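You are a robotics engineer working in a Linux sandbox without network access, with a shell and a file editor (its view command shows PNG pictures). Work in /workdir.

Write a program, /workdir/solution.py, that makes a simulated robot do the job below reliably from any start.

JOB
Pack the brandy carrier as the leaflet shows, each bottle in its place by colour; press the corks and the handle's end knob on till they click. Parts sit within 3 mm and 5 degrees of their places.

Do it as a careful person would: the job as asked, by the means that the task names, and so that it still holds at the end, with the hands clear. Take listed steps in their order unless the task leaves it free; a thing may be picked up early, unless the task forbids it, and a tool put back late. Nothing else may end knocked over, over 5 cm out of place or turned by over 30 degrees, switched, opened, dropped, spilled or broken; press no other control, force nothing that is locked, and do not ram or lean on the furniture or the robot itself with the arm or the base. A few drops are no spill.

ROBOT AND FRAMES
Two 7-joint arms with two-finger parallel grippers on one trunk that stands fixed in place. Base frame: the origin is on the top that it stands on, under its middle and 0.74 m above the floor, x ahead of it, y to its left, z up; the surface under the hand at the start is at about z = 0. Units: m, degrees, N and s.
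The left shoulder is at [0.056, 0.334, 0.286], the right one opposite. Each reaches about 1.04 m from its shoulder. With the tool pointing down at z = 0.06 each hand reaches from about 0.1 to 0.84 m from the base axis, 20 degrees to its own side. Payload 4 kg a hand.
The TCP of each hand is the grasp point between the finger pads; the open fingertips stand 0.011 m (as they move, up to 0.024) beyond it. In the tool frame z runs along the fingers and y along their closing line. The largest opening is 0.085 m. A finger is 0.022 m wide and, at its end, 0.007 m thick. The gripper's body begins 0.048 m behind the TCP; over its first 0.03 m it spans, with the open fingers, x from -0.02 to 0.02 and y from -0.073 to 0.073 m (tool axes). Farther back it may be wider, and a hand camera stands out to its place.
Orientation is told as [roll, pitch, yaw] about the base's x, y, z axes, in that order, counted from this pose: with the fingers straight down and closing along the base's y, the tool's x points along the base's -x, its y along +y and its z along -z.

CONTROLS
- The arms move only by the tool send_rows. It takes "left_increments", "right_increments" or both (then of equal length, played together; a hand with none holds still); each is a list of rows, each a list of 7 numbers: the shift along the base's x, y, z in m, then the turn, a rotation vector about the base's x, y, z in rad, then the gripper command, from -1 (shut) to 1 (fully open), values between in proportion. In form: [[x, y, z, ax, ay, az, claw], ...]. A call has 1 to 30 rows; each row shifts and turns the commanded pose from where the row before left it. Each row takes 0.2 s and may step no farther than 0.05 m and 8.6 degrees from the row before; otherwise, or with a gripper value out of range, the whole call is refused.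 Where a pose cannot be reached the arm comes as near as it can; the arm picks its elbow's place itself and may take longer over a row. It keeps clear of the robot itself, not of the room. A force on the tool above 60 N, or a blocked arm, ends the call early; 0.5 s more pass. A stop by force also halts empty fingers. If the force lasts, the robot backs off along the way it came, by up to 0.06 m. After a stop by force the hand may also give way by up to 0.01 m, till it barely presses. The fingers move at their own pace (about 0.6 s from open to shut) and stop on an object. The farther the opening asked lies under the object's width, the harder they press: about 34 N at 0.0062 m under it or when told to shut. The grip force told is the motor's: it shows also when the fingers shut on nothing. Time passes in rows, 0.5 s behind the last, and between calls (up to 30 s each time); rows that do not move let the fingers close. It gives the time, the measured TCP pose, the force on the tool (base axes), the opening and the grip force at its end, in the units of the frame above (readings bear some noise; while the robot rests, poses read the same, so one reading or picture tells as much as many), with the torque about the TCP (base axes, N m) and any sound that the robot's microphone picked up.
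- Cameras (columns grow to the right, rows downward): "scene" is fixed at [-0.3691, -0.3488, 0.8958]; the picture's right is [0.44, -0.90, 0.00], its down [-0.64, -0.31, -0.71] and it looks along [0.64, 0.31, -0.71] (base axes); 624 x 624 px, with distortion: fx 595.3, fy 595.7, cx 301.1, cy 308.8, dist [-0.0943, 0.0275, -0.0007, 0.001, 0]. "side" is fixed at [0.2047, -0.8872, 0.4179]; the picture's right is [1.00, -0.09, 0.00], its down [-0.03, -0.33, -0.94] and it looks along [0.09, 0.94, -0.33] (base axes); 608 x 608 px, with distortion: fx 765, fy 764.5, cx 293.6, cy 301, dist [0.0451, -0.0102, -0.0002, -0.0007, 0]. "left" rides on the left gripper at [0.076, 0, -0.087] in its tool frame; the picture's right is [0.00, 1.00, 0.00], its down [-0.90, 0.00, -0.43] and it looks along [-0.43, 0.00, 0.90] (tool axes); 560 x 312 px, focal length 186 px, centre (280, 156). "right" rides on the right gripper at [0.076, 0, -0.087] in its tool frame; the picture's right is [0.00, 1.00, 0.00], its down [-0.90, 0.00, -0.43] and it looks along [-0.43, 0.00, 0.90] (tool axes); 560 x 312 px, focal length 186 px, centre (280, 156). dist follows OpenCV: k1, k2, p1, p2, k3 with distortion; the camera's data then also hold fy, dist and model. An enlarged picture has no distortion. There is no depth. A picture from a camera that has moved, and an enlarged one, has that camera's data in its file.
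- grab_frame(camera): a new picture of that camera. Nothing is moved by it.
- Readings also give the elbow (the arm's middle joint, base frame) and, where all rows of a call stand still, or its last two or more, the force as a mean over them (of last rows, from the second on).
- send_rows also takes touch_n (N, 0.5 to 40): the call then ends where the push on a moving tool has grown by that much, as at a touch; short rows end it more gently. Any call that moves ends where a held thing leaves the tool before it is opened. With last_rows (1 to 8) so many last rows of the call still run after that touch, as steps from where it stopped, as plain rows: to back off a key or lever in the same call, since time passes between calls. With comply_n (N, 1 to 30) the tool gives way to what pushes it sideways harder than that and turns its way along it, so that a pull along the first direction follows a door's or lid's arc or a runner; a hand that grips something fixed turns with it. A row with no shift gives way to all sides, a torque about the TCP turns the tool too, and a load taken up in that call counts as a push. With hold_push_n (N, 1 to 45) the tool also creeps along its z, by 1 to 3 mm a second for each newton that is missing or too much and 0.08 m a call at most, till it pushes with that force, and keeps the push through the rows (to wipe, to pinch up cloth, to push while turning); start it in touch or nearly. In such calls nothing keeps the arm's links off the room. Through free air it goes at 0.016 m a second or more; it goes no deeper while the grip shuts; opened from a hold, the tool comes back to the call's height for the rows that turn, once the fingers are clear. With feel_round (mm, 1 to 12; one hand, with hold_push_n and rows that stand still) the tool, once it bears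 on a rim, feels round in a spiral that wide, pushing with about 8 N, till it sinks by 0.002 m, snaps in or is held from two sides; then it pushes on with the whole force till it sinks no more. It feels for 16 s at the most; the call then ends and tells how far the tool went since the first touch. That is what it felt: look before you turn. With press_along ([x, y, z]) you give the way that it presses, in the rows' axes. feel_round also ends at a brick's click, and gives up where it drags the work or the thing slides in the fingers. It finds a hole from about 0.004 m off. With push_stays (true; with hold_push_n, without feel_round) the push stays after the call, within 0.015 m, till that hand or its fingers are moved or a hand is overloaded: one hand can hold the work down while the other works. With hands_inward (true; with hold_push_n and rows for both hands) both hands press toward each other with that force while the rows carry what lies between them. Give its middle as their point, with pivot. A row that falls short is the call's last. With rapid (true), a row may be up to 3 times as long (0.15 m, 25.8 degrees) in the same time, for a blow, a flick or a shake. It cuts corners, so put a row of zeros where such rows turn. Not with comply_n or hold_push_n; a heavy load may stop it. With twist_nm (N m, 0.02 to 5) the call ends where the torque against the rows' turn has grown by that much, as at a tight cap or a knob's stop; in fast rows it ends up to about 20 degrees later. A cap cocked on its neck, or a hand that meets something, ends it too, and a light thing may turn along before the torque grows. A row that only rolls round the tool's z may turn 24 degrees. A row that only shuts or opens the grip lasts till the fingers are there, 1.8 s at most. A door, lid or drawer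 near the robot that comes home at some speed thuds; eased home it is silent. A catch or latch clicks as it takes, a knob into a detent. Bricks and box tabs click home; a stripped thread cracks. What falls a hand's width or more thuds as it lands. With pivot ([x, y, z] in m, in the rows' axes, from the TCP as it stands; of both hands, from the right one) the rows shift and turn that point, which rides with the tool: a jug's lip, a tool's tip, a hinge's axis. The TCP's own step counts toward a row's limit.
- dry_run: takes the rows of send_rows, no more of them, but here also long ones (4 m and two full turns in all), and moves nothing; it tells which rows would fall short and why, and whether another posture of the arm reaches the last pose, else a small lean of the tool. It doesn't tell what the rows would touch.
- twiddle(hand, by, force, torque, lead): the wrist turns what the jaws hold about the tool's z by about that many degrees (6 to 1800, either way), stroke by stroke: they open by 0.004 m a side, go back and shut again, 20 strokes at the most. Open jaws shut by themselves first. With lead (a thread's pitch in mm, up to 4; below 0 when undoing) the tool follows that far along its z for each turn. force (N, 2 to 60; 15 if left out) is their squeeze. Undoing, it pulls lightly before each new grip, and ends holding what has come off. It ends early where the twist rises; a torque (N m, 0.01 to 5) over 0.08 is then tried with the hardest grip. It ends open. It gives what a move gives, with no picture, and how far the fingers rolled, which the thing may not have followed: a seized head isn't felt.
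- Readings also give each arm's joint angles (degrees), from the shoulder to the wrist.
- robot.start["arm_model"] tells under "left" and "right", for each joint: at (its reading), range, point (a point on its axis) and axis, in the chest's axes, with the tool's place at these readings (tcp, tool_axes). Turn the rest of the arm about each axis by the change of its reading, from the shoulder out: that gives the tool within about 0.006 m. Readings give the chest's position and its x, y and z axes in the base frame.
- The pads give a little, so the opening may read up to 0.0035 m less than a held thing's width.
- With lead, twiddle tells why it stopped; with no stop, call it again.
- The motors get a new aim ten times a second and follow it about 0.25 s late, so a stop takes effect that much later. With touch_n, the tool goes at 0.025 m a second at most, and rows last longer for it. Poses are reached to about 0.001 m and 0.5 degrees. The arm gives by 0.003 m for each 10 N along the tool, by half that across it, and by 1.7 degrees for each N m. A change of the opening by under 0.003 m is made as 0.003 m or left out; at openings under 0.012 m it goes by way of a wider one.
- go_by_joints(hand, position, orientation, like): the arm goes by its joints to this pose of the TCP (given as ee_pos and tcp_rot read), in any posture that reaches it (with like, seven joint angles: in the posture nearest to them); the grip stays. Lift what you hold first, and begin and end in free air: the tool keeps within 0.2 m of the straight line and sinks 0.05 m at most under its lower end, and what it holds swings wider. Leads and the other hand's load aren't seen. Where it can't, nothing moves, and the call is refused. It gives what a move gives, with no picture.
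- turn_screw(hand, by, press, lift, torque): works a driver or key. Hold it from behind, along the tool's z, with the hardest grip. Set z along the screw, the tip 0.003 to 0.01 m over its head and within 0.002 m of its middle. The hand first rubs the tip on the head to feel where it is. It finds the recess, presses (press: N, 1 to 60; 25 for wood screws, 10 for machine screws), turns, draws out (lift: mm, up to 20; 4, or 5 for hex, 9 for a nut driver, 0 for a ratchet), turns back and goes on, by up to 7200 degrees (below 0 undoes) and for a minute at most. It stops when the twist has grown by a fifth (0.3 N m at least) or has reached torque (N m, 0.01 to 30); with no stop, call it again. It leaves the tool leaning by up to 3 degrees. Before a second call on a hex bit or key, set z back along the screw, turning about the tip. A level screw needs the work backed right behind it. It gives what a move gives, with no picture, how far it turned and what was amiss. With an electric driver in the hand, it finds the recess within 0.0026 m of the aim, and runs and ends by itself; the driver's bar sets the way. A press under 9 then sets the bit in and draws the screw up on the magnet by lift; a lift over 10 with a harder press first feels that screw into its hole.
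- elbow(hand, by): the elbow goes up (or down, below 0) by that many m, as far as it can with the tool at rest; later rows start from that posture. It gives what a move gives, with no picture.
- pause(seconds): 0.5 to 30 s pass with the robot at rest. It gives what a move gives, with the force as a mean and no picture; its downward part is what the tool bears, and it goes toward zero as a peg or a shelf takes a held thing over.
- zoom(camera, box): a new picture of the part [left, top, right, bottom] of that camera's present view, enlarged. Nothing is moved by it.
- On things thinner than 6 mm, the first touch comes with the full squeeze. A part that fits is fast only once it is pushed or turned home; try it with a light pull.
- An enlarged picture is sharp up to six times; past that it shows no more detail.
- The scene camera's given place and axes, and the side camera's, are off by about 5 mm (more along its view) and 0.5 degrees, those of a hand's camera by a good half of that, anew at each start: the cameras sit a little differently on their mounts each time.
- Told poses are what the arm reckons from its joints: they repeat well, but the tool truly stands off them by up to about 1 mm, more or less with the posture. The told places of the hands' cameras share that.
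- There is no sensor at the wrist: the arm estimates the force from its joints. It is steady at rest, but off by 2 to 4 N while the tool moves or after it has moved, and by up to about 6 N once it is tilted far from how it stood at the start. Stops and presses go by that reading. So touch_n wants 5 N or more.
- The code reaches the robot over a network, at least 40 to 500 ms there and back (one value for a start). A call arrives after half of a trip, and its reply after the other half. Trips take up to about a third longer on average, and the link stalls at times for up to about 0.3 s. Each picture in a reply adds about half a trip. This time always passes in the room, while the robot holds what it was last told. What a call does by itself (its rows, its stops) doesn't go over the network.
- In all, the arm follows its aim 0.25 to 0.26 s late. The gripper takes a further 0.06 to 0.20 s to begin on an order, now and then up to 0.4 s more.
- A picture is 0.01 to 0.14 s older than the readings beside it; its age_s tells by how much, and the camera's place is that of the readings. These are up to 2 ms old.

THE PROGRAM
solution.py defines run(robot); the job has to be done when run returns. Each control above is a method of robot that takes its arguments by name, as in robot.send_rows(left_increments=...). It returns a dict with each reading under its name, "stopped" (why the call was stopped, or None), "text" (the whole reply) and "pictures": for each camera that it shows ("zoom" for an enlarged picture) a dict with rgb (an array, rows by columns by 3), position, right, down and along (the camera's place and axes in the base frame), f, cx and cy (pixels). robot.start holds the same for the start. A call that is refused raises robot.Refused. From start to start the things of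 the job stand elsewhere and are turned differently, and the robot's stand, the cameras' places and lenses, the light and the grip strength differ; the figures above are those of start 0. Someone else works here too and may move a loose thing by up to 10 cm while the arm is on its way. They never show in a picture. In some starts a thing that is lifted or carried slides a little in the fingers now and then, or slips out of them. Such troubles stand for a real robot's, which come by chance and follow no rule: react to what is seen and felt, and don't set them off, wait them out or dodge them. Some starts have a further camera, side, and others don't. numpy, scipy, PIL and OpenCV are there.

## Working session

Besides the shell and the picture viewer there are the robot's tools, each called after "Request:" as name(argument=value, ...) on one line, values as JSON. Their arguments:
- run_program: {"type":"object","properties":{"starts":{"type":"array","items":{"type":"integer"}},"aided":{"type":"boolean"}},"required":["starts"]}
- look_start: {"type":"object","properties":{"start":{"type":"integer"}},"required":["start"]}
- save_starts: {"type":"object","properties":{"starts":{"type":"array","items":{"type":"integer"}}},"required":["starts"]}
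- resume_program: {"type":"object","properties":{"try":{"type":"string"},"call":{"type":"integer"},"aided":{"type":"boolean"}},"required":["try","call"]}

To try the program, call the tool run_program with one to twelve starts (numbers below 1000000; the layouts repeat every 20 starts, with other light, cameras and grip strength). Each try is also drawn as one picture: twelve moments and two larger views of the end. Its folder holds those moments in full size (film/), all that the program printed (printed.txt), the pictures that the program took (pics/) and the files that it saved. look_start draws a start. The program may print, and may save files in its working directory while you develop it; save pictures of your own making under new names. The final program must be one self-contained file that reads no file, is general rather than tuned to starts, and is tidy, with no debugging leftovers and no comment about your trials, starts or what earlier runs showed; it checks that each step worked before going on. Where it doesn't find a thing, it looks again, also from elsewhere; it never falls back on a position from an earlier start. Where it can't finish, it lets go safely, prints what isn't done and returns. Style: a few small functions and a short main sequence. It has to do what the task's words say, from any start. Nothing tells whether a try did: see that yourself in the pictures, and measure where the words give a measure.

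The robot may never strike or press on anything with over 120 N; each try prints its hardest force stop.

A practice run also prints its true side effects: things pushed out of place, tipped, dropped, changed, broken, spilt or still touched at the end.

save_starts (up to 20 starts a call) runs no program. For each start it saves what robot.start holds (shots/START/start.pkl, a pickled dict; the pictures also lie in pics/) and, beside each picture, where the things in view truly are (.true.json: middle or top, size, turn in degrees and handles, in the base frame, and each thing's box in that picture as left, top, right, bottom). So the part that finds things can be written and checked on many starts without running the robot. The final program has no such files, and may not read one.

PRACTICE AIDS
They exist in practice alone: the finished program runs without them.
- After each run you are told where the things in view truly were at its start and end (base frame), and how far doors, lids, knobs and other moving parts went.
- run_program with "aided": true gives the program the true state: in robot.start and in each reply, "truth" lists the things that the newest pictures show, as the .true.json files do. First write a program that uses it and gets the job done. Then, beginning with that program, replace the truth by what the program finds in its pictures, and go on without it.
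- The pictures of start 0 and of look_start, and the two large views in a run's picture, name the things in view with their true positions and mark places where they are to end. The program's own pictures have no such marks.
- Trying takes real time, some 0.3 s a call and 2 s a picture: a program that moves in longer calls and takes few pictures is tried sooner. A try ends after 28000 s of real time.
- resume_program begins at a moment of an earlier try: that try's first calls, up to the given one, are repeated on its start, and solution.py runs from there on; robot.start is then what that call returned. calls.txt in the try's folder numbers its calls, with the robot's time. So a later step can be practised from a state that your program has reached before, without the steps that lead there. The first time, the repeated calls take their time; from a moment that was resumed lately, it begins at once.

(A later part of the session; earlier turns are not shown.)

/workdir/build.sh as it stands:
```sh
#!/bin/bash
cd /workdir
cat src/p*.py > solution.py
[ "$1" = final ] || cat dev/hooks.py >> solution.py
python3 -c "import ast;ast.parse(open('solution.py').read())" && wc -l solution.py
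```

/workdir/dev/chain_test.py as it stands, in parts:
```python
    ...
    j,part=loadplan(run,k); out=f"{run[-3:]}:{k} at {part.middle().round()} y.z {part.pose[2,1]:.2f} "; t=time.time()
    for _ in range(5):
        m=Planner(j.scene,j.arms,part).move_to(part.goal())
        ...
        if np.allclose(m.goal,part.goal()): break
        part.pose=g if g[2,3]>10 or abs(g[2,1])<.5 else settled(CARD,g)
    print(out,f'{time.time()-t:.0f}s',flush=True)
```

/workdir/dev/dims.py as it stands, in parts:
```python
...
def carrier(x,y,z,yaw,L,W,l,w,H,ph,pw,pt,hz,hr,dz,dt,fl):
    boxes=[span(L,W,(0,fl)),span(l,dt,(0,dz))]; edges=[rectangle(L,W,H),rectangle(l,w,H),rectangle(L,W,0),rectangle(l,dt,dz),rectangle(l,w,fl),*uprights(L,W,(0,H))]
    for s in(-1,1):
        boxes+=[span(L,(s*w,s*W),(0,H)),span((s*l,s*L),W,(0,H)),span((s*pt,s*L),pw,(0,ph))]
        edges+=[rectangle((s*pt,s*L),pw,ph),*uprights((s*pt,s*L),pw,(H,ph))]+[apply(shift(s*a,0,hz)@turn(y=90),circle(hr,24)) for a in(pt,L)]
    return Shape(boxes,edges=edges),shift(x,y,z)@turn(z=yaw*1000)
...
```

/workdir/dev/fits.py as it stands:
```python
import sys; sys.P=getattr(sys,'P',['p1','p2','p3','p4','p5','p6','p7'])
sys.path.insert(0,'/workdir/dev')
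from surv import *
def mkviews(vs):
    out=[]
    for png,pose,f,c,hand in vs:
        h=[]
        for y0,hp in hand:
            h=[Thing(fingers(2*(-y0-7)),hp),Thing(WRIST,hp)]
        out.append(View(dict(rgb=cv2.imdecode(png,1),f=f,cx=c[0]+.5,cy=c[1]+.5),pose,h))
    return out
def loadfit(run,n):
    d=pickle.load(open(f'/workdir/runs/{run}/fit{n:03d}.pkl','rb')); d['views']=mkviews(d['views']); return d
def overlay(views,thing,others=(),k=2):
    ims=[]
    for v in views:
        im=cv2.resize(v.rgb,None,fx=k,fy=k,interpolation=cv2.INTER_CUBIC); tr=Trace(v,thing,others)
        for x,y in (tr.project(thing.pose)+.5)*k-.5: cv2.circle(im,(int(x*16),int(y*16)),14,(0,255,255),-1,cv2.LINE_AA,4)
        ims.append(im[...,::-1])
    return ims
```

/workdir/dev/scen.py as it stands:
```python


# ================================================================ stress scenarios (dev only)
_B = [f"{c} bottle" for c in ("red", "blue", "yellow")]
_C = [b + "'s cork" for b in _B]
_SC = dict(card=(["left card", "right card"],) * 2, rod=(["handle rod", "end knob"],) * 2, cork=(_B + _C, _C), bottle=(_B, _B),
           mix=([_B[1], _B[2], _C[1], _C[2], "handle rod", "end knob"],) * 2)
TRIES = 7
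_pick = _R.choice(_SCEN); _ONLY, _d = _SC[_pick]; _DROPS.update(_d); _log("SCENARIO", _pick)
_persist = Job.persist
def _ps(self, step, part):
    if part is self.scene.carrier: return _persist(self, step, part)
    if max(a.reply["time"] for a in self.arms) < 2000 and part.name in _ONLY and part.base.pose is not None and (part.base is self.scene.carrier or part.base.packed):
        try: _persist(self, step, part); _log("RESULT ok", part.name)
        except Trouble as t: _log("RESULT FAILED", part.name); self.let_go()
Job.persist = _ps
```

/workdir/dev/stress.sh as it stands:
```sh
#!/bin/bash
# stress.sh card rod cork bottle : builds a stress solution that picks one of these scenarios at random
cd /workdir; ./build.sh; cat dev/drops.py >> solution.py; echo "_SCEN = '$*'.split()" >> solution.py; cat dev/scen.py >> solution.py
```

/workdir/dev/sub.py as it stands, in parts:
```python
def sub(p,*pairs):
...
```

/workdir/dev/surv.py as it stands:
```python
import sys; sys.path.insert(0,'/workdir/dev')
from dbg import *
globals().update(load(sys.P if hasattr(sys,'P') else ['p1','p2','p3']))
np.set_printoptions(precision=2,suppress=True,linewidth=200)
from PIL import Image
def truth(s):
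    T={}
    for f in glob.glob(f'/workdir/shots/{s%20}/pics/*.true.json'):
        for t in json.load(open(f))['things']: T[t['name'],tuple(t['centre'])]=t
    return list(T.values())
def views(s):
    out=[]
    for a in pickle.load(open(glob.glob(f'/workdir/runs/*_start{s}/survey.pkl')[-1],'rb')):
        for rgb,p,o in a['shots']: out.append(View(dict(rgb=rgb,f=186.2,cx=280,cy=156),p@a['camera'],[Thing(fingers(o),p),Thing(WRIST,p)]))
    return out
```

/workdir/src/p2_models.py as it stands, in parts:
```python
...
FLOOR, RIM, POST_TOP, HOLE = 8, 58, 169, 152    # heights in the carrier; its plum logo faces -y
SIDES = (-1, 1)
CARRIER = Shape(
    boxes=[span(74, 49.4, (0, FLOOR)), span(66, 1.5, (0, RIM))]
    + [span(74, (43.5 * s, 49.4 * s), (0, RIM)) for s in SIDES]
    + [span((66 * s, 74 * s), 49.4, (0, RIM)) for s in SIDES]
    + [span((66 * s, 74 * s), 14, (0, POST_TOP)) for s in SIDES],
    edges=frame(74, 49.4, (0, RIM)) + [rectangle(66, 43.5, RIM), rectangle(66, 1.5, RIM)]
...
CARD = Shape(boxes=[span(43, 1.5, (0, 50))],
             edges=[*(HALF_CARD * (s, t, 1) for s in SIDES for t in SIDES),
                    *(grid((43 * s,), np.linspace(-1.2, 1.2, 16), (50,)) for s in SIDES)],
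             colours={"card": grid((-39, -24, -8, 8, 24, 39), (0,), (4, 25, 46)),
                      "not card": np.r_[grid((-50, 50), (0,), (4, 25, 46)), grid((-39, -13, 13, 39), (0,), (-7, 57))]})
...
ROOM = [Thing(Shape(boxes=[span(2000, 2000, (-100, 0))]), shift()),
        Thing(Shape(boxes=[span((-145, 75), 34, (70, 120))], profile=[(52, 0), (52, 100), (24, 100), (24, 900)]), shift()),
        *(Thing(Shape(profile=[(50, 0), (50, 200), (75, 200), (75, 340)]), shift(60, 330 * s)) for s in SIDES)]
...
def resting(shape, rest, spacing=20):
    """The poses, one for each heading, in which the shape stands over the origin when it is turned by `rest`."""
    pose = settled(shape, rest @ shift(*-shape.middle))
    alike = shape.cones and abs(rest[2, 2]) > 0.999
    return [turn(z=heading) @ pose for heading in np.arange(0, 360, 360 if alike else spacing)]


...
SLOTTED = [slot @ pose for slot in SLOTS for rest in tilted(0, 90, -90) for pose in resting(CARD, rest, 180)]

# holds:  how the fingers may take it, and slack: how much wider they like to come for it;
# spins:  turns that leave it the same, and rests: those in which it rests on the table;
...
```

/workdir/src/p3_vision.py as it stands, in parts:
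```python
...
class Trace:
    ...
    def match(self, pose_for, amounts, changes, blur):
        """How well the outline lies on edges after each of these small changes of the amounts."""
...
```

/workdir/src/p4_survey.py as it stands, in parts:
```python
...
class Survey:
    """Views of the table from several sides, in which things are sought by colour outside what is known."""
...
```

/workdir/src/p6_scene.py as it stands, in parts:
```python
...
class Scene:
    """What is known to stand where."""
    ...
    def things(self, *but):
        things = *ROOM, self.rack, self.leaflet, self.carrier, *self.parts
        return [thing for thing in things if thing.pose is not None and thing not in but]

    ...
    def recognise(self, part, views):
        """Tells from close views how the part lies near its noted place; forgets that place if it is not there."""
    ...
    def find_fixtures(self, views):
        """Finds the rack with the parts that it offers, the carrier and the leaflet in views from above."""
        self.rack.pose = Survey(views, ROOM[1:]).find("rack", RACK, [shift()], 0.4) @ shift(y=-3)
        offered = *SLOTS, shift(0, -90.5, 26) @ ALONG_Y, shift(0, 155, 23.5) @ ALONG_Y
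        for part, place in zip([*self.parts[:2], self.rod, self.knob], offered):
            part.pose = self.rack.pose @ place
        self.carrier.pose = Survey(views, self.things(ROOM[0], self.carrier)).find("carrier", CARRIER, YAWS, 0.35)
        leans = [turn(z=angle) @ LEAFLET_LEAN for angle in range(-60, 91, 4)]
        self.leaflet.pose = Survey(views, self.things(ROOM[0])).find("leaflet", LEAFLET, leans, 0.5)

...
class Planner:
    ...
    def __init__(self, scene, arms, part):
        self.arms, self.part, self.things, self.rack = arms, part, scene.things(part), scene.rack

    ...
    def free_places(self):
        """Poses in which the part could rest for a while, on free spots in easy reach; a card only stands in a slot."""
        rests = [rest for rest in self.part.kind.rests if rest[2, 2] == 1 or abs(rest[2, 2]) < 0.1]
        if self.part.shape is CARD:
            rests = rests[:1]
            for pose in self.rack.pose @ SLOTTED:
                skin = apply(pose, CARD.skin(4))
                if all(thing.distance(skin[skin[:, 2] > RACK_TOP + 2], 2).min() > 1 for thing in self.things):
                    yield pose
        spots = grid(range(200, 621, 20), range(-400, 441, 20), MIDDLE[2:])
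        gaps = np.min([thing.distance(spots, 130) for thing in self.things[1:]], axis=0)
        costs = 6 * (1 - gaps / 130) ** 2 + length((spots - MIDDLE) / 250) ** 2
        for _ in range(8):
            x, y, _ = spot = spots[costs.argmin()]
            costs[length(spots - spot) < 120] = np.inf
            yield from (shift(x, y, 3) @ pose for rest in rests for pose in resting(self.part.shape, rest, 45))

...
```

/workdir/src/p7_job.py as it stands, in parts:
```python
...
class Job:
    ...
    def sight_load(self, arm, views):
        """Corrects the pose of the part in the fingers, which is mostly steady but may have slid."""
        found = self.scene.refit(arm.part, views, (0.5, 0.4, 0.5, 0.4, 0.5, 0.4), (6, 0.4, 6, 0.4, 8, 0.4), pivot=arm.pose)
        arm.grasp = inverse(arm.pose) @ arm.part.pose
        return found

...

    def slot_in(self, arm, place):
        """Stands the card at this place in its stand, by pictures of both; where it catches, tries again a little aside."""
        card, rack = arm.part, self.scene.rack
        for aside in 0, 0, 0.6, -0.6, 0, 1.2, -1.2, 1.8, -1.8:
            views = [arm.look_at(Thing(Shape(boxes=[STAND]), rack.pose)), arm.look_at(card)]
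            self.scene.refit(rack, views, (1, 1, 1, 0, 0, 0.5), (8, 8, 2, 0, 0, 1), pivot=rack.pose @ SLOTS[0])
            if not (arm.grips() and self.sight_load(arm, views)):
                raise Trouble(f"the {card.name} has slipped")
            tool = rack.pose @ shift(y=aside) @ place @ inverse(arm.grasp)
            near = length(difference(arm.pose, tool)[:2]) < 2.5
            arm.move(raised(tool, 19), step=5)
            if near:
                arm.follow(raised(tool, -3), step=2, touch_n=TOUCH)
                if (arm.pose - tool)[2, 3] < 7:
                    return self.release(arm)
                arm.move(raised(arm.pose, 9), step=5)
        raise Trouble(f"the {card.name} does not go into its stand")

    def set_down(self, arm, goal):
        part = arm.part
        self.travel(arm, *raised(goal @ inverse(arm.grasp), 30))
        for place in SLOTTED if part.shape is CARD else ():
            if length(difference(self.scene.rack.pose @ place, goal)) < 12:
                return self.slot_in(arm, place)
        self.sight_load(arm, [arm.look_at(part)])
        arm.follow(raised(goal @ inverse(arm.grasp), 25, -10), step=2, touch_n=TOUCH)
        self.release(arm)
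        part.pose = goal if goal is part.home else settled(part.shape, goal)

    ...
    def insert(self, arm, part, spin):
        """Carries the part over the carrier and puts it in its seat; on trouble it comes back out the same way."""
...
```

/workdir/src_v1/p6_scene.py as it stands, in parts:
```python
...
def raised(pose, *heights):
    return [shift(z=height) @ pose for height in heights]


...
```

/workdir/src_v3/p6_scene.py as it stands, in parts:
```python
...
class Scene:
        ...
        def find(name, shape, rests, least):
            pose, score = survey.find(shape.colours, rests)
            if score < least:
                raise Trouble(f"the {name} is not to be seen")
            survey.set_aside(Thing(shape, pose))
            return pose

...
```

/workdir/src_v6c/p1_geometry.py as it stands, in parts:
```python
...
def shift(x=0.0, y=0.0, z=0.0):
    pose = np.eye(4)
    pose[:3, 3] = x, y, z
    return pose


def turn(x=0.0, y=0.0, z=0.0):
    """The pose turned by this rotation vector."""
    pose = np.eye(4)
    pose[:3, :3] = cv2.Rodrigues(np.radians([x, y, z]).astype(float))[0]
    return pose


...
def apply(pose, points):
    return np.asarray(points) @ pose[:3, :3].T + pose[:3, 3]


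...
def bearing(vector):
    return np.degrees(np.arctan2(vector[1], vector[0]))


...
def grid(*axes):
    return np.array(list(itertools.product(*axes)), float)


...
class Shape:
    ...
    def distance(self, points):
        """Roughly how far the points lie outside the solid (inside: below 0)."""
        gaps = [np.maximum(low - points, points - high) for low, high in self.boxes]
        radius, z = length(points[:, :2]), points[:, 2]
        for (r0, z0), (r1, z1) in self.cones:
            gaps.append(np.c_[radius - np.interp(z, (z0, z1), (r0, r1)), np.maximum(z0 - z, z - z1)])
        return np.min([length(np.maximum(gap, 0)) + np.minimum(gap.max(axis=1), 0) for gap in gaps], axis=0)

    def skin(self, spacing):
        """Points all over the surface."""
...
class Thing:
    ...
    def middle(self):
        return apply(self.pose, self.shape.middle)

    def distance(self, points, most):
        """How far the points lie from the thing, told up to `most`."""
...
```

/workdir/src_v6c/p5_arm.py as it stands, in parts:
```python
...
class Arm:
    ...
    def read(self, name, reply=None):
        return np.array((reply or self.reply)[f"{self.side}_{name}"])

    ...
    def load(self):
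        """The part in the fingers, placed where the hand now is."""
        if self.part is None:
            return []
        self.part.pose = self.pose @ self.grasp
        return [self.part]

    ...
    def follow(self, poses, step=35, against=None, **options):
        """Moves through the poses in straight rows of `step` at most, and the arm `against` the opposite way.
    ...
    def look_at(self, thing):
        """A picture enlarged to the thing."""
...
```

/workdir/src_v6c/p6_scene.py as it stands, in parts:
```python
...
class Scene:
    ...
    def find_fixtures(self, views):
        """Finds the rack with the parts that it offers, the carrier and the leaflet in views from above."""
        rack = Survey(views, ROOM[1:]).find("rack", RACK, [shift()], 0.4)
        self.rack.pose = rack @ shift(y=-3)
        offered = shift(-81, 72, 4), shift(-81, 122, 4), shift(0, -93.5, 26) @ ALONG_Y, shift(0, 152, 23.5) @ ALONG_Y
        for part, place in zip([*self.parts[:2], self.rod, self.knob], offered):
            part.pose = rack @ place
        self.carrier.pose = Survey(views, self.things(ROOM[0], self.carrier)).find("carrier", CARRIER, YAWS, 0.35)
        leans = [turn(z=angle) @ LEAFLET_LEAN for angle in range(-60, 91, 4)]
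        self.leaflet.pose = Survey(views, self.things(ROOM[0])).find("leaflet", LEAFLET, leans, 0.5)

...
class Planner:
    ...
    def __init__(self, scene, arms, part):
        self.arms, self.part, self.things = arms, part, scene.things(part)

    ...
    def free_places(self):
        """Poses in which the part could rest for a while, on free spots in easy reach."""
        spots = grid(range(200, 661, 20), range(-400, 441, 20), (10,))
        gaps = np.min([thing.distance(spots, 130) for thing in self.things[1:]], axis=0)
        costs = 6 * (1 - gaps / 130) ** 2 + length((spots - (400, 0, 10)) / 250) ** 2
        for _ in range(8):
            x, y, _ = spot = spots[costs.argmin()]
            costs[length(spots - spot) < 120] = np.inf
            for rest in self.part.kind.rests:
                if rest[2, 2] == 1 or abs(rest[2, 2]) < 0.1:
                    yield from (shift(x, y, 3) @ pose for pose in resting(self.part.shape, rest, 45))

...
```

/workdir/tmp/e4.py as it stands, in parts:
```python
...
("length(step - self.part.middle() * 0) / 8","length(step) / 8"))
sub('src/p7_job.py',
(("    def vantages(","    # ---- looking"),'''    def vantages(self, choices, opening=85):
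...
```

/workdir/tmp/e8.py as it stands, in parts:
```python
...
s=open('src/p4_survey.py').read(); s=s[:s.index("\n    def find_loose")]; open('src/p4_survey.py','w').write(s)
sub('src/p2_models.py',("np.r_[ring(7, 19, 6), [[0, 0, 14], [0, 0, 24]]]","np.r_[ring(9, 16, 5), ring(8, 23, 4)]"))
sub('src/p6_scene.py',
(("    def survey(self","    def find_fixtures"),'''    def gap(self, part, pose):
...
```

```bash
cd /workdir; python3 - <<'E'
import re,glob,numpy as np
for d in sorted(glob.glob('runs/02[23]_*')):
    L=open(d+'/log.txt').read().splitlines()
    for i,l in enumerate(L):
        m=re.match(r'  plan\d+ (\w+) pick (\[.*?\]) h(\S+) t(\S+) put (\[.*?\]) h(\S+) t(\S+)',l)
        if m and abs(abs(float(m[7]))-45)<1 and float(m[5].strip('[]').split()[2])>85:
            j=next((k for k in range(i,len(L)) if L[k].startswith('set_down')),None)
            k2=next((k for k in range(i+1,len(L)) if L[k].startswith(('  plan','TROUBLE'))),len(L))
            if j is None or j>k2 or L[k2].startswith('TROUBLE'): continue
            seg=L[j:k2]; t=[n for n,x in enumerate(seg) if 'touch_n' in x][0]
            nxt=next((k for k in range(k2+1,len(L)) if L[k].startswith(('  plan','TROUBLE','insert'))),len(L)-1)
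            fell=L[nxt].startswith('TROUBLE in take')
            h,tl=np.radians(float(m[6])),float(m[7]); fwd=np.sign(tl)*np.array([np.cos(h),np.sin(h)]); put=np.array(m[5].strip('[]').split(),float)
            foot=put[:2]+fwd*19.1; res='stood'
            if fell:
                r=next((x for x in L[nxt:] if x.startswith('  ->')),'')
                mm=re.search(r'array\(\[(.*?)\]',r)
                res='?' if not mm else 'fell %+.0f'%((np.array(mm[1].split(','),float)[:2]-foot)@fwd)
            rows=[x for x in seg[t:] if '->' in x][:3]
            print(d[-3:],m[1][0],'t%+.0f'%tl,res,' | '.join(re.sub(r' +',' ',re.search(r'err\[(.*?)\] F(\[.*?\]) (w\S+)',x).expand(r'\1 F\2 \3'))+(' THUD' if 'thud' in x else '') for x in rows[:2]))
E
```

```text
341 r t-45 stood  0.7 -0.5 7.6 -0.1 -0.2 -0.2 F[-0. -1. 0.] w50.0 |  0. 0. -0.1 0. 0. 0. F[-0. -1. -1.] w60.0
343 r t-45 fell +48  0.2 -0.6 7.5 -0.3 0.1 0.1 F[-2. 2. 1.] w50.0 | 0. 0. 0. 0. 0.1 0. F[-2. 2. 0.] w60.8
343 l t-45 fell +47 -0.3 0.2 5.9 0.2 0.2 0.1 F[-0. 0. 3.] w50.0 |  0.1 0. -0.2 -0.1 0.1 0. F[-0. -0. 2.] w60.8
343 l t-45 stood  0.6 -0.2 5. 0. 0.2 0. F[-0. 1. 1.] w50.0 | -0.1 0. -0.2 -0. 0.1 0. F[-0. 0. -0.] w60.8
343 r t-45 stood -0.3 -0.4 7.4 -0. -0.1 -0. F[-2. 1. 1.] w50.0 | 0. 0.1 0. 0. 0. 0. F[-2. 0. 0.] w59.6
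345 r t+45 fell +19 -0.1 0.5 8.8 -0.4 0.1 0.2 F[2. 3. 1.] w49.9 |  0. -0.1 0. 0.3 -0.4 -0.1 F[ 3. 2. -1.] w60.0
345 r t-45 stood  0.4 0.2 8.9 0.1 -0.2 -0.2 F[-0. -1. 3.] w49.9 |  0.1 0.1 -0.1 -0. 0. 0.1 F[ 0. -1. 2.] w60.0
347 l t-45 fell -51  1.2 -0.6 6.5 -0.2 -0.1 0.2 F[-2. -2. 1.] w50.0 | -0.1 0. -0.1 0. 0. 0. F[-2. -2. 0.] w60.0
347 r t+45 fell -49 -0.3 0.2 6.9 -0.1 0.2 -0.1 F[-1. -0. -1.] w50.0 |  0.3 -0.2 -0.1 0.2 -0.5 -0. F[-1. 0. -3.] w60.0
347 r t+45 fell +43  0.1 -0.3 6. -0.3 0.2 0.1 F[-0. -0. -1.] w50.0 | -0.1 -0.1 0. 0. 0. 0. F[-0. -0. -2.] w60.0
347 r t+45 stood -0.1 -0. 6.8 0.2 0.2 0.1 F[ 0. -0. 2.] w50.0 |  0. 0.1 0.1 -0.5 -0.2 0. F[0. 0. 1.] w60.0
349 r t+45 stood  0.5 -0. 6.2 0.3 0.2 -0.2 F[-2. 0. 5.] w50.2 |  0. 0. -0.1 0. 0. 0. F[-2. 0. 4.] w60.0
349 r t+45 fell +49 -0.5 -0.4 7.5 0.2 0. -0. F[-2. -2. 3.] w50.2 |  0. -0.1 -0.2 0. 0. 0. F[-2. -1. 2.] w60.0
349 r t-45 fell -52 -0.4 -0.4 8.3 -0.2 0.1 0.2 F[-3. 0. 1.] w50.2 |  0. 0. -0.1 0. 0. -0.5 F[-1. 0. 2.] w60.0
349 r t+45 fell -1  0.6 -0.3 6.2 0. 0.2 -0.1 F[-1. 0. 4.] w50.2 | -0.1 0. -0.1 0. 0. 0. F[-1. 0. 4.] w60.0
349 l t-45 ?  0.1 -0.1 5.9 -0.3 0.6 -0. F[-2. 0. -1.] w50.2 |  0. 0. 0. -0. -0.5 0. F[-2. 0. -2.] w60.0
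350 r t-45 stood -0.2 0. 7.8 -0.1 0.1 -0.2 F[-1. 3. 3.] w50.0 | -0.1 0. -0.1 0. 0. 0. F[-2. 4. 2.] w60.0
351 l t+45 stood -0.3 -0.6 4. -0.1 -0.3 0.1 F[-0. 0. 6.] w50.0 |  0. 0. 0. -0.1 0.1 -0.1 F[ 1. -0. -0.] w60.8
351 l t-45 fell +47 -0. -0.1 5.9 -0.2 0.2 0.1 F[-1. -3. 4.] w50.0 |  0.1 -0.1 -0.1 -0. -0. 0.1 F[-1. -3. 3.] w60.1
351 l t-45 fell +47  0.2 0.2 4.8 -0. 0. -0. F[1. 2. 1.] w50.0 |  0. 0. -0.1 0. 0. 0. F[ 1. 2. -0.] w60.1
351 l t-45 fell +48  1.3 -0.2 5.9 0. 0.2 -0.3 F[2. 1. 1.] w50.0 | -1.3 -0.3 -0.2 0. 0. 0. F[ 1. 1. -0.] w60.1
351 l t-45 stood  0.6 -0.8 5.8 -0. -0.1 0.2 F[2. 0. 2.] w50.0 |  0. 0. -0.3 -0. 0. -0.1 F[2. 0. 1.] w60.1
353 r t+45 fell -49 0.3 0.1 7. 0.2 0.1 0.1 F[0. 1. 2.] w49.9 |  0. 0. -0.2 0. 0. 0. F[0. 1. 1.] w60.1
353 r t+45 fell -51  0.6 -0.4 6.9 -0. 0.2 -0.3 F[1. 0. 1.] w49.9 |  0. 0. -0.1 -0. 0. 0.1 F[1. 0. 0.] w60.1
353 r t+45 fell +47 -0.2 -0.1 7. 0.1 -0.1 0.1 F[ 2. -1. 3.] w49.9 |  0. 0. -0.1 0. 0. 0. F[ 2. -1. 2.] w60.1
353 r t+45 stood -0.3 0.1 8.9 0. 0.3 0.1 F[-1. -0. 2.] w49.9 |  0. -0.1 0. 0.2 -0.4 -0. F[-1. -0. 1.] w60.1
357 l t+45 fell -48  0.9 -0.8 7.1 -0. -0.1 0. F[-0. 2. 4.] w50.0 |  0. 0.1 -0.1 0. 0. 0. F[-0. 2. 4.] w60.0
357 l t-45 fell -1  0.3 -0.1 6.6 0.2 0.1 -0.1 F[-0. -0. 2.] w50.0 |  0. 0. -0.1 -0.1 0.1 -0.1 F[-0. -0. 1.] w60.0
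359 l t+45 fell +42  0.5 -0.5 7.3 0. 0. -0.3 F[-1. -4. 1.] w50.4 |  0. 0.1 -0.3 0. 0. 0. F[-1. -4. 1.] w60.1
359 l t-45 ?  0.1 0.2 6.2 0.5 -0.3 -0. F[-3. -0. -0.] w50.0 |  0. 0. 0. -0.2 0.6 -0. F[-2. -0. -1.] w60.1
360 r t-45 stood  0.5 -0.1 8.2 -0. -0.1 -0.2 F[-2. -1. 1.] w50.0 |  0. 0.1 -0.1 -0. -0. 0.1 F[-2. -1. 1.] w59.6
361 l t+45 fell -50  1.4 0.3 4.2 -0.1 -0. -0. F[-3. 0. 6.] w50.0 | -0.1 0. -0.3 0.1 -0.1 0.1 F[-2. -1. -0.] w60.0
361 r t-45 fell -50  0.4 -0. 7.9 -0.2 0.1 -0.4 F[ 1. -1. 0.] w50.0 |  0. 0. 0. 0. -0. 0.1 F[ 1. -1. -0.] w60.0
361 r t-45 fell -46  0.3 -0.2 8.1 0.2 0. 0.3 F[2. 0. 0.] w50.0 | -0.1 0. -0.1 0. -0. -0.1 F[ 2. 0. -1.] w60.0
361 r t+45 fell -50  0.4 -0.4 7.2 0.1 0.4 -0.2 F[ 4. -1. 2.] w50.0 |  0. 0.1 -0.2 -0.1 0. -0.1 F[ 4. -0. 1.] w60.0
361 r t+45 stood  0.9 -0.1 6.7 0.1 0.1 -0.3 F[3. 0. 0.] w50.0 |  0. 0.1 -0.1 0. 0. 0. F[ 4. 0. -0.] w60.0
362 l t+45 fell +48 -0.5 -0.2 4.3 -0.1 0. 0.1 F[1. 1. 2.] w50.0 |  0.1 0.1 -0.2 0. 0.1 -0.1 F[2. 1. 1.] w60.0
362 l t-45 fell +47 -0.3 0.2 4.9 0.1 -0. 0. F[ 2. -0. 3.] w50.0 |  0. 0. -0.1 0. 0. 0. F[ 2. -0. 2.] w60.0
362 l t-45 fell +38  0.5 -0.2 6.1 0.2 -0. -0. F[ 2. -1. 3.] w50.0 |  0. 0. -0.1 -0. -0. -0.1 F[ 2. -1. 2.] w60.0
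362 r t+45 stood  0.1 -0.4 7.1 -0.2 0.4 -0. F[-1. 0. 0.] w50.0 |  0. 0.3 -0.3 0. 0. 0. F[-1. 0. 0.] w60.0
362 l t-45 fell -42 -0. -0.1 5.1 -0.3 0. -0.2 F[1. 0. 2.] w50.0 |  0. 0.1 -0.2 0. 0. -0.1 F[1. 0. 2.] w60.0
363 l t-45 fell -50  0.6 0.8 7.3 0.1 0.2 -0. F[1. 1. 1.] w50.2 | -0.1 0. -0.3 -0.1 0.1 0. F[1. 1. 0.] w60.1
363 r t-45 fell -48 -0.5 -0.4 7.5 0.1 0.2 -0. F[ 2. -1. 1.] w50.2 |  0. 0. -0.1 0. 0. 0. F[ 2. -0. 0.] w60.1
363 r t-45 fell -50 -0.2 -0.8 7.7 -0.1 0.2 -0. F[ 2. -1. 2.] w50.2 |  0. 0. -0.1 0. -0. -0.1 F[ 2. -1. 2.] w60.1
363 r t+45 fell -50 -0.5 0.4 8.9 0.1 0.3 -0.2 F[2. 1. 2.] w50.2 | -0.1 -0.1 -0.2 0. 0.1 0.1 F[2. 1. 1.] w60.1
363 r t-45 fell +47 -0.1 0.4 7.3 0.1 -0.1 -0.1 F[ 3. -1. 3.] w50.2 | 0. 0. 0. 0. 0. 0. F[ 3. -0. 2.] w60.1
363 r t+45 ?  0.3 -0.1 7.2 -0.1 -0. 0.1 F[2. 1. 3.] w50.2 | -0.1 0.1 -0.1 0. 0. 0. F[2. 1. 1.] w60.1
365 r t-45 stood -0.1 0.6 7. -0.3 0.1 -0.2 F[ 2. -0. 1.] w50.2 |  0. 0. -0.1 0. 0. 0. F[2. 0. 1.] w60.7
367 l t-45 fell +45 -0.5 -1.1 6.4 -0. 0.2 -0.2 F[0. 0. 4.] w50.0 |  0.1 0. -0.1 -0.1 -0. -0.1 F[0. 0. 3.] w59.6
367 l t+45 stood  0.2 -1. 6.9 0.2 -0.2 0.2 F[-1. -1. 6.] w50.0 |  0. -0.1 -0.1 0.1 0.1 0.1 F[ 1. -2. -1.] w59.6
367 r t-45 fell +46  0. 0.3 7.5 -0.2 0. -0.5 F[1. 0. 2.] w50.0 |  0.1 0.1 -0.1 0.1 0.1 -0. F[1. 0. 1.] w59.6
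367 r t-45 fell +40 -0.6 0.3 6.5 0.1 0.1 -0.2 F[-3. 1. -1.] w50.0 |  0. 0. -0.2 0. 0. 0. F[-3. 1. -2.] w59.6
367 r t-45 fell +46 -0.2 -0.3 7.5 0. 0.1 0.2 F[ 0. -1. 1.] w50.0 |  0.2 0.1 -0.1 0. -0. -0.1 F[ 0. -1. 0.] w59.6
367 r t-45 stood -0.5 -0.6 7.6 -0. 0.1 -0.2 F[ 1. -0. 1.] w50.0 |  0.1 0. -0.1 0. 0. 0. F[1. 0. 0.] w59.6
369 r t+45 fell -49 -0.5 0.8 7.1 -0. -0.1 -0.1 F[2. 0. 3.] w50.2 |  0. 0. -0.1 0. 0. 0. F[2. 0. 2.] w60.0
369 r t+45 fell -49  0.4 0.2 7. -0.2 0. -0.3 F[ 2. -1. 2.] w50.2 |  0. 0. -0.2 0. 0. 0. F[ 2. -1. 1.] w60.0
369 r t-45 fell +36  0. 0.6 7.7 0.2 -0.2 -0.1 F[ 2. -0. 2.] w50.2 |  0. -0.1 -0.1 -0. 0. 0.1 F[2. 0. 2.] w60.0
369 r t+45 fell +47  0.2 -0. 7. 0. -0.1 0. F[2. 0. 3.] w50.2 |  0. 0. -0.1 0. 0. 0. F[2. 1. 2.] w60.0
369 r t-45 fell -51 -0.4 0.3 7.3 0. 0.1 0.2 F[ 3. -1. 2.] w50.2 |  0. 0. -0.2 0. 0. 0. F[ 4. -1. 1.] w60.0
369 r t+45 ?  0.1 0.6 7.1 -0.3 -0.2 -0. F[-1. 1. -1.] w50.2 |  0. 0.1 -0.2 0. 0. 0. F[-0. 1. -2.] w60.0
373 r t+45 stood  0.3 0.4 7.1 -0.3 -0.2 0.3 F[-1. 0. 1.] w49.9 | 0. 0. 0. 0.1 0.1 0. F[-1. 0. 0.] w60.0
379 l t+45 stood 0.6 0.7 5.6 0. 0.4 0.1 F[-2. -0. 1.] w49.9 |  0. 0. -0.2 0. 0. 0. F[-2. -0. -0.] w59.6
379 r t-45 fell +47  0.3 -0.6 7.7 0.3 -0. 0. F[0. 1. 2.] w49.9 |  0. 0. -0.1 0. 0. 0. F[0. 2. 2.] w59.6
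379 l t-45 fell +37  0.6 -0. 6.6 0.3 -0.1 0.2 F[-5. -1. 1.] w49.9 | -0.2 -0.1 -0.1 0. 0. 0. F[-5. -1. 0.] w59.6
379 l t-45 fell -41 -0.5 -0.4 5.7 0.2 0.1 0. F[-2. -0. 1.] w49.9 | 0.9 0.6 0. 0. 0. 0.1 F[-3. 0. 0.] w59.6
379 r t-45 fell +47  0.3 -0.1 7.7 0. 0.1 -0.1 F[-0. -1. 2.] w49.9 |  0. 0. -0.1 0. 0. 0. F[-0. -1. 2.] w59.6
379 r t-45 fell +47  0.2 -0.1 7.8 0.1 -0.1 -0.1 F[-1. 0. 3.] w49.9 |  0. 0. -0.1 0. 0. 0. F[-0. 0. 2.] w59.6
379 r t-45 ?  1.2 0. 7.3 -0.1 -0.1 0.2 F[-0. 0. 3.] w49.9 | -0.8 -0.5 0.2 0. 0.1 0. F[0. 0. 2.] w59.6
382 r t-45 fell +47  0.4 0.4 7.8 -0.3 -0.1 0. F[-0. -2. 2.] w50.1 |  0. 0. -0.1 0. 0. 0. F[-0. -2. 1.] w60.1
382 l t-45 stood -0.2 -0.6 5.9 0.5 -0.3 0.2 F[-3. 1. 2.] w50.1 |  0. 0.1 -0.1 -0.7 0.2 -0.1 F[-3. 0. 0.] w60.1
399 l t+45 fell -50  0.4 -0. 4.5 0.1 -0.3 0.1 F[-2. -2. 6.] w50.0 | -0.1 0.1 -0.2 0.1 -0.1 -0. F[-1. -2. 2.] w59.9
399 l t-45 fell +47  0.1 -0. 5.8 -0.3 -0.1 0. F[-1. -1. 2.] w50.0 |  0. 0.1 -0.1 0. 0.1 -0.1 F[-1. -1. 1.] w59.9
399 r t-45 fell +48  0.7 0.6 7.7 0.2 -0.3 0.2 F[2. 2. 3.] w50.0 |  0. 0. -0.1 -0.5 0.1 -0. F[2. 2. 2.] w59.9
399 l t-45 stood  0.7 0.3 6.3 -0.3 -0.1 0.1 F[ 1. -3. 4.] w50.0 |  0. 0. -0.1 0. 0. 0. F[ 1. -3. 3.] w59.9
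```

```bash
cd /workdir && export OMP_NUM_THREADS=1 OPENBLAS_NUM_THREADS=1 && cp -r src src_v7slot && cp src_v6c/p2_models.py src/ && python3 - <<'E'
import sys; sys.path.insert(0,'dev')
from sub import sub
old=open('src_v6c/p6_scene.py').read()
a=old.index('        rack = Survey(views, ROOM[1:]).find("rack"'); b=old.index('        self.carrier.pose = Survey(views, self.things(ROOM[0], self.carrier))')
sub('src/p2_models.py',
 ('''# holds:  how the fingers''','''# A card does not stand on end by itself: the poses in which it leans on a corner of the carrier.
LEANING = [shift(74 * s, 49.4 * t, RIM) @ turn(z=bearing((t, -s)) + swing) @ shift(aside, 3) @ turn(x=6) @ shift(z=-RIM) @ pose
           for s, t, swing, aside in grid(SIDES, SIDES, (-25, 0, 25), (-12, 12)) for pose in resting(CARD, turn(y=90), 180)]

# holds:  how the fingers'''))
sub('src/p6_scene.py',
 (('''        self.rack.pose = Survey(views, ROOM[1:])''','''        self.carrier.pose = Survey(views, self.things(ROOM[0], self.carrier))'''),old[a:b]),
 ('''self.things, self.rack = arms, part, scene.things(part), scene.rack''','''self.things = arms, part, scene.things(part)'''),
 (('''        """Poses in which the part could rest for a while''','''        spots = grid(range(200, 621'''),
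  '''        """Poses in which the part could rest for a while, on free spots in easy reach."""
        rests = [rest for rest in self.part.kind.rests if rest[2, 2] == 1 or abs(rest[2, 2]) < 0.1]
        if self.part.shape is CARD:
            rests, others = rests[:2], [thing for thing in self.things[1:] if thing is not self.part.base]
            for pose in self.part.base.pose @ LEANING:
                if min(thing.distance(apply(pose, CARD.skin(8)), 10).min() for thing in others) > 8:
                    yield pose
'''))
sub('src/p7_job.py',
 (('''    def slot_in(self, arm, place):''','''    def set_down('''),''),
 (('''        for place in SLOTTED if''','''        self.sight_load(arm, [arm.look_at(part)])
        arm.follow(raised(goal'''),''))
E
sed -i 's/^    for _ in range(5):/    for _ in range(5):/; s/part.pose=g if g\[2,3\]>10 or abs(g\[2,1\])<.5 else settled(CARD,g)/part.pose=settled(CARD,g)/' dev/chain_test.py
python3 - <<'E'
import sys; sys.path.insert(0,'/workdir/dev')
from offline import *
for p in LEANING[::7]:
    sk=apply(p,CARD.skin(1)); print(apply(p,CARD.middle).round(1), 'gap',CARRIER.distance(sk).min().round(2),'low',sk[:,2].min().round(2),'top-foot',(p[:3,0]*-1).round(2))
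E
(timeout 500 python3 dev/chain_test.py 0 2 '023*' 3 > tmp/c0.txt 2>&1 & timeout 500 python3 dev/chain_test.py 1 2 '023*' 3 > tmp/c1.txt 2>&1; wait); sort tmp/c0.txt tmp/c1.txt | sed -E 's/ +/ /g; s/\.( |\])/\1/g'
```

```text
[-74.2 -62.2  43.1] gap 1.51 low 0.16 top-foot [0.1  0.04 0.99]
[-85.7 -44.1  43.1] gap 1.51 low 0.16 top-foot [0.07 0.07 0.99]
[-64.3  57.8  43.1] gap 1.51 low 0.16 top-foot [ 0.04 -0.1   0.99]
[-82.4  39.7  43.1] gap 1.51 low 0.16 top-foot [ 0.1  -0.04  0.99]
[ 85.7 -44.1  43.1] gap 1.51 low 0.16 top-foot [-0.07  0.07  0.99]
[ 74.2 -62.2  43.1] gap 1.51 low 0.16 top-foot [-0.1   0.04  0.99]
[85.7 44.1 43.1] gap 1.51 low 0.16 top-foot [-0.07 -0.07  0.99]
360:10 at [324 158 25] y.z 0.00 -> l t45 [478 12 43] c41 -> r t39 [461 -5 43] c20 -> l t-45 [260 100 28] c13 -> r t-15 [523 -96 33] c4 16s
360:6 at [ 323 -101 20] y.z 1.00 -> r t0 [ 540 -280 5] c39 -> r t39 [460 -6 44] c24 -> l t-45 [340 0 28] c12 -> r t-15 [ 521 -103 34] c4 18s
360:7 at [ 660 -220 2] y.z 1.00 -> r t-39 [461 -11 44] c24 -> l t-45 [340 0 28] c12 -> r t-15 [ 521 -103 34] c4 13s
361:10 at [ 640 -260 2] y.z 1.00 -> r t0 [520 40 5] c48 -> l t39 [345 108 43] c34 -> r t45 [620 -40 28] c12 -> l t15 [283 18 33] c3 17s
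361:6 at [ 426 -152 20] y.z 1.00 -> r t0 [ 620 -160 5] c43 -> l t39 [344 108 43] c29 -> r t45 [620 -40 28] c12 -> l t15 [282 17 33] c3 17s
361:9 at [ 590 -143 2] y.z 1.00 -> r t0 [520 40 5] c48 -> l t39 [345 108 43] c34 -> r t45 [620 -40 28] c12 -> l t15 [283 18 33] c3 16s
362:12 at [ 187 -374 2] y.z 1.00 -> l t-39 [298 -24 43] c28 -> r t45 [ 620 -280 28] c12 -> r t15 [342 38 33] c3 15s
362:6 at [ 425 -153 20] y.z 1.00 -> l t-39 [297 -25 43] c26 -> r t45 [ 620 -280 28] c12 -> r t15 [342 37 33] c3 14s
362:9 at [ 386 -294 2] y.z 1.00 -> l t-39 [281 -7 43] c28 -> r t45 [ 620 -280 28] c12 -> r t15 [343 38 33] c3 13s
363:6 at [ 428 -111 12] y.z 0.91 NONE 0s
363:7 at [ 427 -120 2] y.z 1.00 NONE 0s
363:8 at [ 420 -152 2] y.z 1.00 -> r t0 [ 620 -300 5] c49 -> r t39 [390 53 42] c34 -> l t45 [620 60 28] c11 -> r t15 [341 117 32] c3 15s
365:6 at [ 364 -202 19] y.z 1.00 -> r t0 [200 120 5] c56 -> l t39 [476 -84 42] c36 -> r t-45 [220 0 28] c14 -> r t-15 [521 -22 32] c5 17s
365:7 at [ 580 -300 2] y.z 1.00 -> r t-39 [462 71 42] c40 -> l t-45 [220 0 28] c13 -> r t-15 [521 -22 32] c5 12s
367:6 at [ 432 -120 2] y.z 1.00 NONE 0s
367:8 at [ 429 -130 2] y.z 1.00 NONE 0s
367:9 at [ 396 -111 2] y.z 1.00 NONE 0s
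369:12 at [315 206 2] y.z 1.00 -> r t0 [ 620 -140 5] c40 -> r t-39 [341 -10 43] c24 -> l t-45 [200 120 28] c13 -> r t-15 [ 402 -102 33] c4 20s
369:8 at [ 421 -299 20] y.z 1.00 -> r t0 [ 620 -140 5] c39 -> r t-39 [341 -10 43] c24 -> l t-45 [200 120 28] c13 -> r t-15 [ 401 -102 33] c4 19s
369:9 at [ 520 -120 2] y.z 1.00 -> r t-39 [341 -10 43] c24 -> l t-45 [200 120 28] c13 -> r t-15 [ 401 -102 33] c4 13s
371:10 at [ 429 -153 18] y.z 1.00 -> r t0 [ 620 -220 5] c44 -> l t-39 [297 -5 43] c25 -> r t45 [ 620 -100 28] c12 -> r t15 [342 58 33] c3 18s
371:6 at [ 432 -153 20] y.z 1.00 -> l t-39 [297 -5 43] c24 -> r t45 [ 620 -100 28] c12 -> r t15 [341 58 33] c3 12s
371:8 at [ 429 -153 17] y.z 1.00 -> r t0 [ 620 -220 5] c45 -> l t-39 [298 -5 43] c25 -> r t45 [ 620 -100 28] c12 -> r t15 [342 58 33] c3 17s
373:11 at [ 421 -300 20] y.z 1.00 -> r t0 [ 400 -100 5] c51 -> l t-39 [424 370 43] c36 -> l t45 [480 320 28] c13 -> l t-15 [362 279 33] c3 16s
373:12 at [ 540 -100 2] y.z 1.00 -> l t0 [ 400 -100 5] c51 -> l t-39 [413 388 43] c36 -> l t45 [480 320 28] c12 -> l t-15 [362 279 33] c3 16s
373:13 at [320 0 2] y.z 1.00 -> l t0 [ 400 -100 5] c51 -> l t-39 [424 370 43] c36 -> l t45 [480 320 28] c13 -> l t-15 [362 279 33] c3 16s
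379:10 at [ 666 -219 2] y.z 1.00 -> r t39 [497 -7 43] c36 -> l t-45 [340 0 28] c13 -> l t15 [452 56 33] c4 9s
379:13 at [ 327 -353 2] y.z 1.00 -> l t-39 [408 -7 43] c28 -> r t-45 [ 620 -180 28] c13 -> r t15 [452 56 33] c4 9s
379:6 at [ 437 -152 20] y.z 1.00 -> r t0 [ 620 -300 5] c41 -> l t-39 [386 -1 42] c27 -> r t45 [ 620 -180 28] c12 -> r t15 [449 49 32] c4 13s
382:6 at [426 -90 13] y.z 0.90 NONE 0s
382:8 at [426 -90 12] y.z 0.90 NONE 0s
382:9 at [423 -79 2] y.z 1.00 NONE 0s
399:12 at [167 -33 3] y.z 1.00 -> r t0 [ 620 -180 5] c42 -> l t-39 [321 8 43] c25 -> r t45 [ 620 -180 28] c11 -> r t15 [384 59 33] c3 14s
399:6 at [ 437 -151 21] y.z 1.00 -> l t-39 [339 -4 44] c24 -> r t45 [ 620 -180 28] c12 -> r t15 [383 59 34] c3 10s
399:9 at [ 590 -200 2] y.z 1.00 -> l t-39 [321 8 43] c27 -> r t45 [ 620 -180 28] c11 -> r t15 [384 59 33] c3 10s
```

```bash
cd /workdir && python3 - <<'E'
import re,glob,numpy as np
for d in sorted(glob.glob('runs/017_*')+glob.glob('runs/02[23]_*')):
    L=open(d+'/log.txt').read().splitlines()
    for i,l in enumerate(L):
        m=re.match(r'  plan\d+ (\w+) pick (\[.*?\]) h(\S+) t(\S+) put (\[.*?\]) h(\S+) t(\S+)',l)
        if m and 'card' in L[i+1] and 45<float(m[5].strip('[]').split()[2])<75:
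            k2=next((k for k in range(i+1,len(L)) if L[k].startswith(('  plan','TROUBLE','RESULT'))),len(L)-1)
            kind='set_down' if any(x.startswith('set_down') for x in L[i:k2]) else 'insert' if any(x.startswith('insert') for x in L[i:k2]) else None
            if kind is None or (kind=='insert' and abs(float(m[7]))<30): continue
            nxt=k2 if kind=='insert' else next((k for k in range(k2+1,len(L)) if L[k].startswith(('  plan','TROUBLE','insert'))),len(L)-1)
            print(d[-12:],kind,m[1][0],'t',m[7],re.sub(' +',' ',m[5]),'=>',L[nxt][:60])
E
```

```text
017_start301 set_down r t 45.0 [576.3 -56.3 62.5] => insert right right card 
017_start302 set_down l t -45.0 [416.3 -63.7 62.5] => insert left right card 
017_start303 insert r t 45.0 [306.2 117.7 67.5] => RESULT ok right card
017_start305 set_down l t -45.0 [216.3 -23.7 62.5] => insert left left card 
017_start305 set_down l t -45.0 [216.3 -23.7 62.5] => insert right right card 
017_start313 set_down r t 45.0 [ 503.7 -143.7 62.5] => insert right right card 
017_start317 set_down r t 45.0 [ 600. -233.5 62.5] => insert right right card 
017_start318 set_down r t -45.0 [600. -33.5 62.5] => insert left left card 
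017_start318 set_down r t 45.0 [600. -33.5 62.5] => insert right right card 
022_start341 set_down r t 45.0 [616.3 3.7 62.5] => insert left right card 
022_start343 insert r t 45.0 [310.1 138.6 67.5] => RESULT ok right card
022_start345 set_down l t -45.0 [253.5 0. 62.5] => TROUBLE in pack: the right hand stopped on its way: stopped 
022_start347 insert l t 45.0 [370.1 -41.8 67.5] => RESULT ok right card
022_start349 set_down l t -45.0 [200. 106.5 62.5] => TROUBLE in pack: the right hand stopped on its way: stopped 
022_start350 set_down r t 45.0 [ 620. -333.5 62.5] => TROUBLE in pack: the right hand stopped on its way: stopped 
022_start351 set_down r t -45.0 [ 640. -253.5 62.5] => insert right right card 
022_start353 set_down l t 45.0 [460. 393.5 62.5] => TROUBLE in pack: the left hand stopped on its way: stopped i
022_start357 set_down l t 45.0 [556.3 -83.7 62.5] => TROUBLE in pack: the right hand stopped on its way: stopped 
023_start361 set_down l t 45.0 [ 640. -106.5 62.5] => TROUBLE in pack: the right hand stopped on its way: stopped 
023_start362 set_down l t -45.0 [596.3 -43.7 62.5] => TROUBLE in pack: the right hand stopped on its way: stopped 
023_start365 set_down l t -45.0 [253.5 -0. 62.5] => TROUBLE in pack: the right hand stopped on its way: stopped 
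023_start367 set_down r t -45.0 [403.7 -23.7 62.5] => TROUBLE in pack: the left hand stopped on its way: stopped i
023_start367 set_down r t 45.0 [580. -93.5 62.5] => insert left right card 
023_start373 set_down r t -15.0 [320. 24.3 58.9] => TROUBLE in pack: the left hand stopped on its way: stopped i
023_start373 set_down l t -45.0 [296.3 -23.7 62.5] => insert left right card 
023_start379 set_down r t -45.0 [ 640. -233.5 62.5] => TROUBLE in pack: the right hand stopped on its way: stopped 
023_start382 set_down r t 45.0 [ 620. -313.5 62.5] => TROUBLE in pack: the right hand stopped on its way: stopped 
023_start399 set_down r t -45.0 [ 383.7 -296.3 62.5] => TROUBLE in pack: the right hand stopped on its way: stopped 
```

```bash
cd /workdir && export OMP_NUM_THREADS=1 OPENBLAS_NUM_THREADS=1 && diff -r src_v6c src | grep '^[<>]' | cut -c1-170; ./build.sh && cd tmp/smk && (timeout 280 python3 ../../dev/smoke.py 2 2 3 2>&1 | tail -5 &  timeout 280 python3 ../../dev/smoke.py 12 5 2>&1 | tail -5; wait); cd /workdir; cat > tmp/rc.py <<'E'
import sys; sys.path.insert(0,'/workdir/dev')
from fits import *
for run,n in (('023_start371',31),('023_start373',33),('023_start363',36)):
    d=loadfit(run,n); s=pickle.load(open(sorted(glob.glob(f"/workdir/runs/{run}/survey*.pkl"))[-1],'rb'))
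    sc=Scene(); sc.rack.pose,sc.leaflet.pose=s['fixed']; o=dict(d['others'])
    for p in [sc.carrier]+sc.parts: p.pose=o.get(p.name)
    part=next(p for p in sc.parts if p.name==d['name']); part.pose=d['start']
    sc.recognise(part,d['views']); print(run,n,apply(d['pose'],CARD.middle).round(),'->',None if part.pose is None else part.middle().round())
E
python3 tmp/rc.py
```

```text
> # A card does not stand on end by itself: the poses in which it leans on a corner of the carrier.
> LEANING = [shift(74 * s, 49.4 * t, RIM) @ turn(z=bearing((t, -s)) + swing) @ shift(aside, 3) @ turn(x=6) @ shift(z=-RIM) @ pose
>            for s, t, swing, aside in grid(SIDES, SIDES, (-25, 0, 25), (-12, 12)) for pose in resting(CARD, turn(y=90), 180)]
> 
>     def share(self, mask, points):
>         """The share of the points that lie in the mask."""
>         return sample(mask.astype(np.float32), self.pixels(points)[None]).mean()
> 
>     def confirms(self, colours, pose):
>         """Whether each colour is seen at a fair share of its points."""
>         return all(np.mean([view.share(masks[colour], apply(pose, points)) for view, masks in zip(self.views, self.masks)]) > 0.3
>                    for colour, points in colours.items())
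> 
<             return share * min(shown / 0.6, 1) * (abs(self.gap(part, pose)) < 7), pose
>             plausible = abs(self.gap(part, pose)) < 7 and survey.confirms(part.colours, pose)
>             return share * min(shown / 0.6, 1) * plausible, pose
<                 purple, wood = (sample(masks[colour].astype(np.float32), view.pixels(points)[None]).mean()
<                                 for colour in ("purple", "wood"))
>                 purple, wood = (view.share(masks[colour], points) for colour in ("purple", "wood"))
> MIDDLE = np.array([400, 0, 10])     # of the part of the table that both hands reach
<         spots = grid(range(200, 661, 20), range(-400, 441, 20), (10,))
>         rests = [rest for rest in self.part.kind.rests if rest[2, 2] == 1 or abs(rest[2, 2]) < 0.1]
>         if self.part.shape is CARD:
>             rests, others = rests[:2], [thing for thing in self.things[1:] if thing is not self.part.base]
>             for pose in self.part.base.pose @ LEANING:
>                 if min(thing.distance(apply(pose, CARD.skin(8)), 10).min() for thing in others) > 8:
>                     yield pose
>         spots = grid(range(200, 621, 20), range(-400, 441, 20), MIDDLE[2:])
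<         costs = 6 * (1 - gaps / 130) ** 2 + length((spots - (400, 0, 10)) / 250) ** 2
>         costs = 6 * (1 - gaps / 130) ** 2 + length((spots - MIDDLE) / 250) ** 2
<             for rest in self.part.kind.rests:
<                 if rest[2, 2] == 1 or abs(rest[2, 2]) < 0.1:
<                     yield from (shift(x, y, 3) @ pose for pose in resting(self.part.shape, rest, 45))
>             yield from (shift(x, y, 3) @ pose for rest in rests for pose in resting(self.part.shape, rest, 45))
<         least = np.minimum(gaps(skin, [(0, 0, 0)]), 0) - 2
>         least, off = np.minimum(gaps(skin, [(0, 0, 0)]), 0) - 2, part.middle() - MIDDLE
<                  if (gaps(skin, np.linspace(step / 12, step, 12)) > least).all()]
>                  if length(off + step) < max(length(off), 260) and (gaps(skin, np.linspace(step / 12, step, 12)) > least).all()]
>         plays = [(9, 9, 1, lean, lean, 3) for lean in ((0, 5) if part.shape is CARD else (0,))]
<             if not self.scene.refit(part, [arm.look_at(part)], (9, 9, 1, 0, 0, 3), pivot=shift(*part.middle()),
>             if not self.scene.refit(part, [arm.look_at(part)], *plays, pivot=shift(*part.middle()),
1497 solution.py
Trouble: the left hand stopped on its way: stopped in row 1 (x): the held thing left the tool
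smoke done: sim 893 calls 355 real 49
Trouble: the right hand stopped on its way: stopped in row 1 (x): the held thing left the tool
Trouble: the right hand stopped on its way: stopped in row 1 (x): the held thing left the tool
smoke done: sim 1005 calls 392 real 49
023_start371 31 [ 429. -153.   18.] -> None
023_start373 33 [ 416. -303.    9.] -> [ 421. -300.   20.]
023_start363 36 [ 623. -122.    1.] -> [ 623. -122.    2.]
```

```bash
cd /workdir && cp -r src src_v7 && dev/stress.sh card && python3 -c "import ast;ast.parse(open('solution.py').read())"
```

```text
1497 solution.py
```

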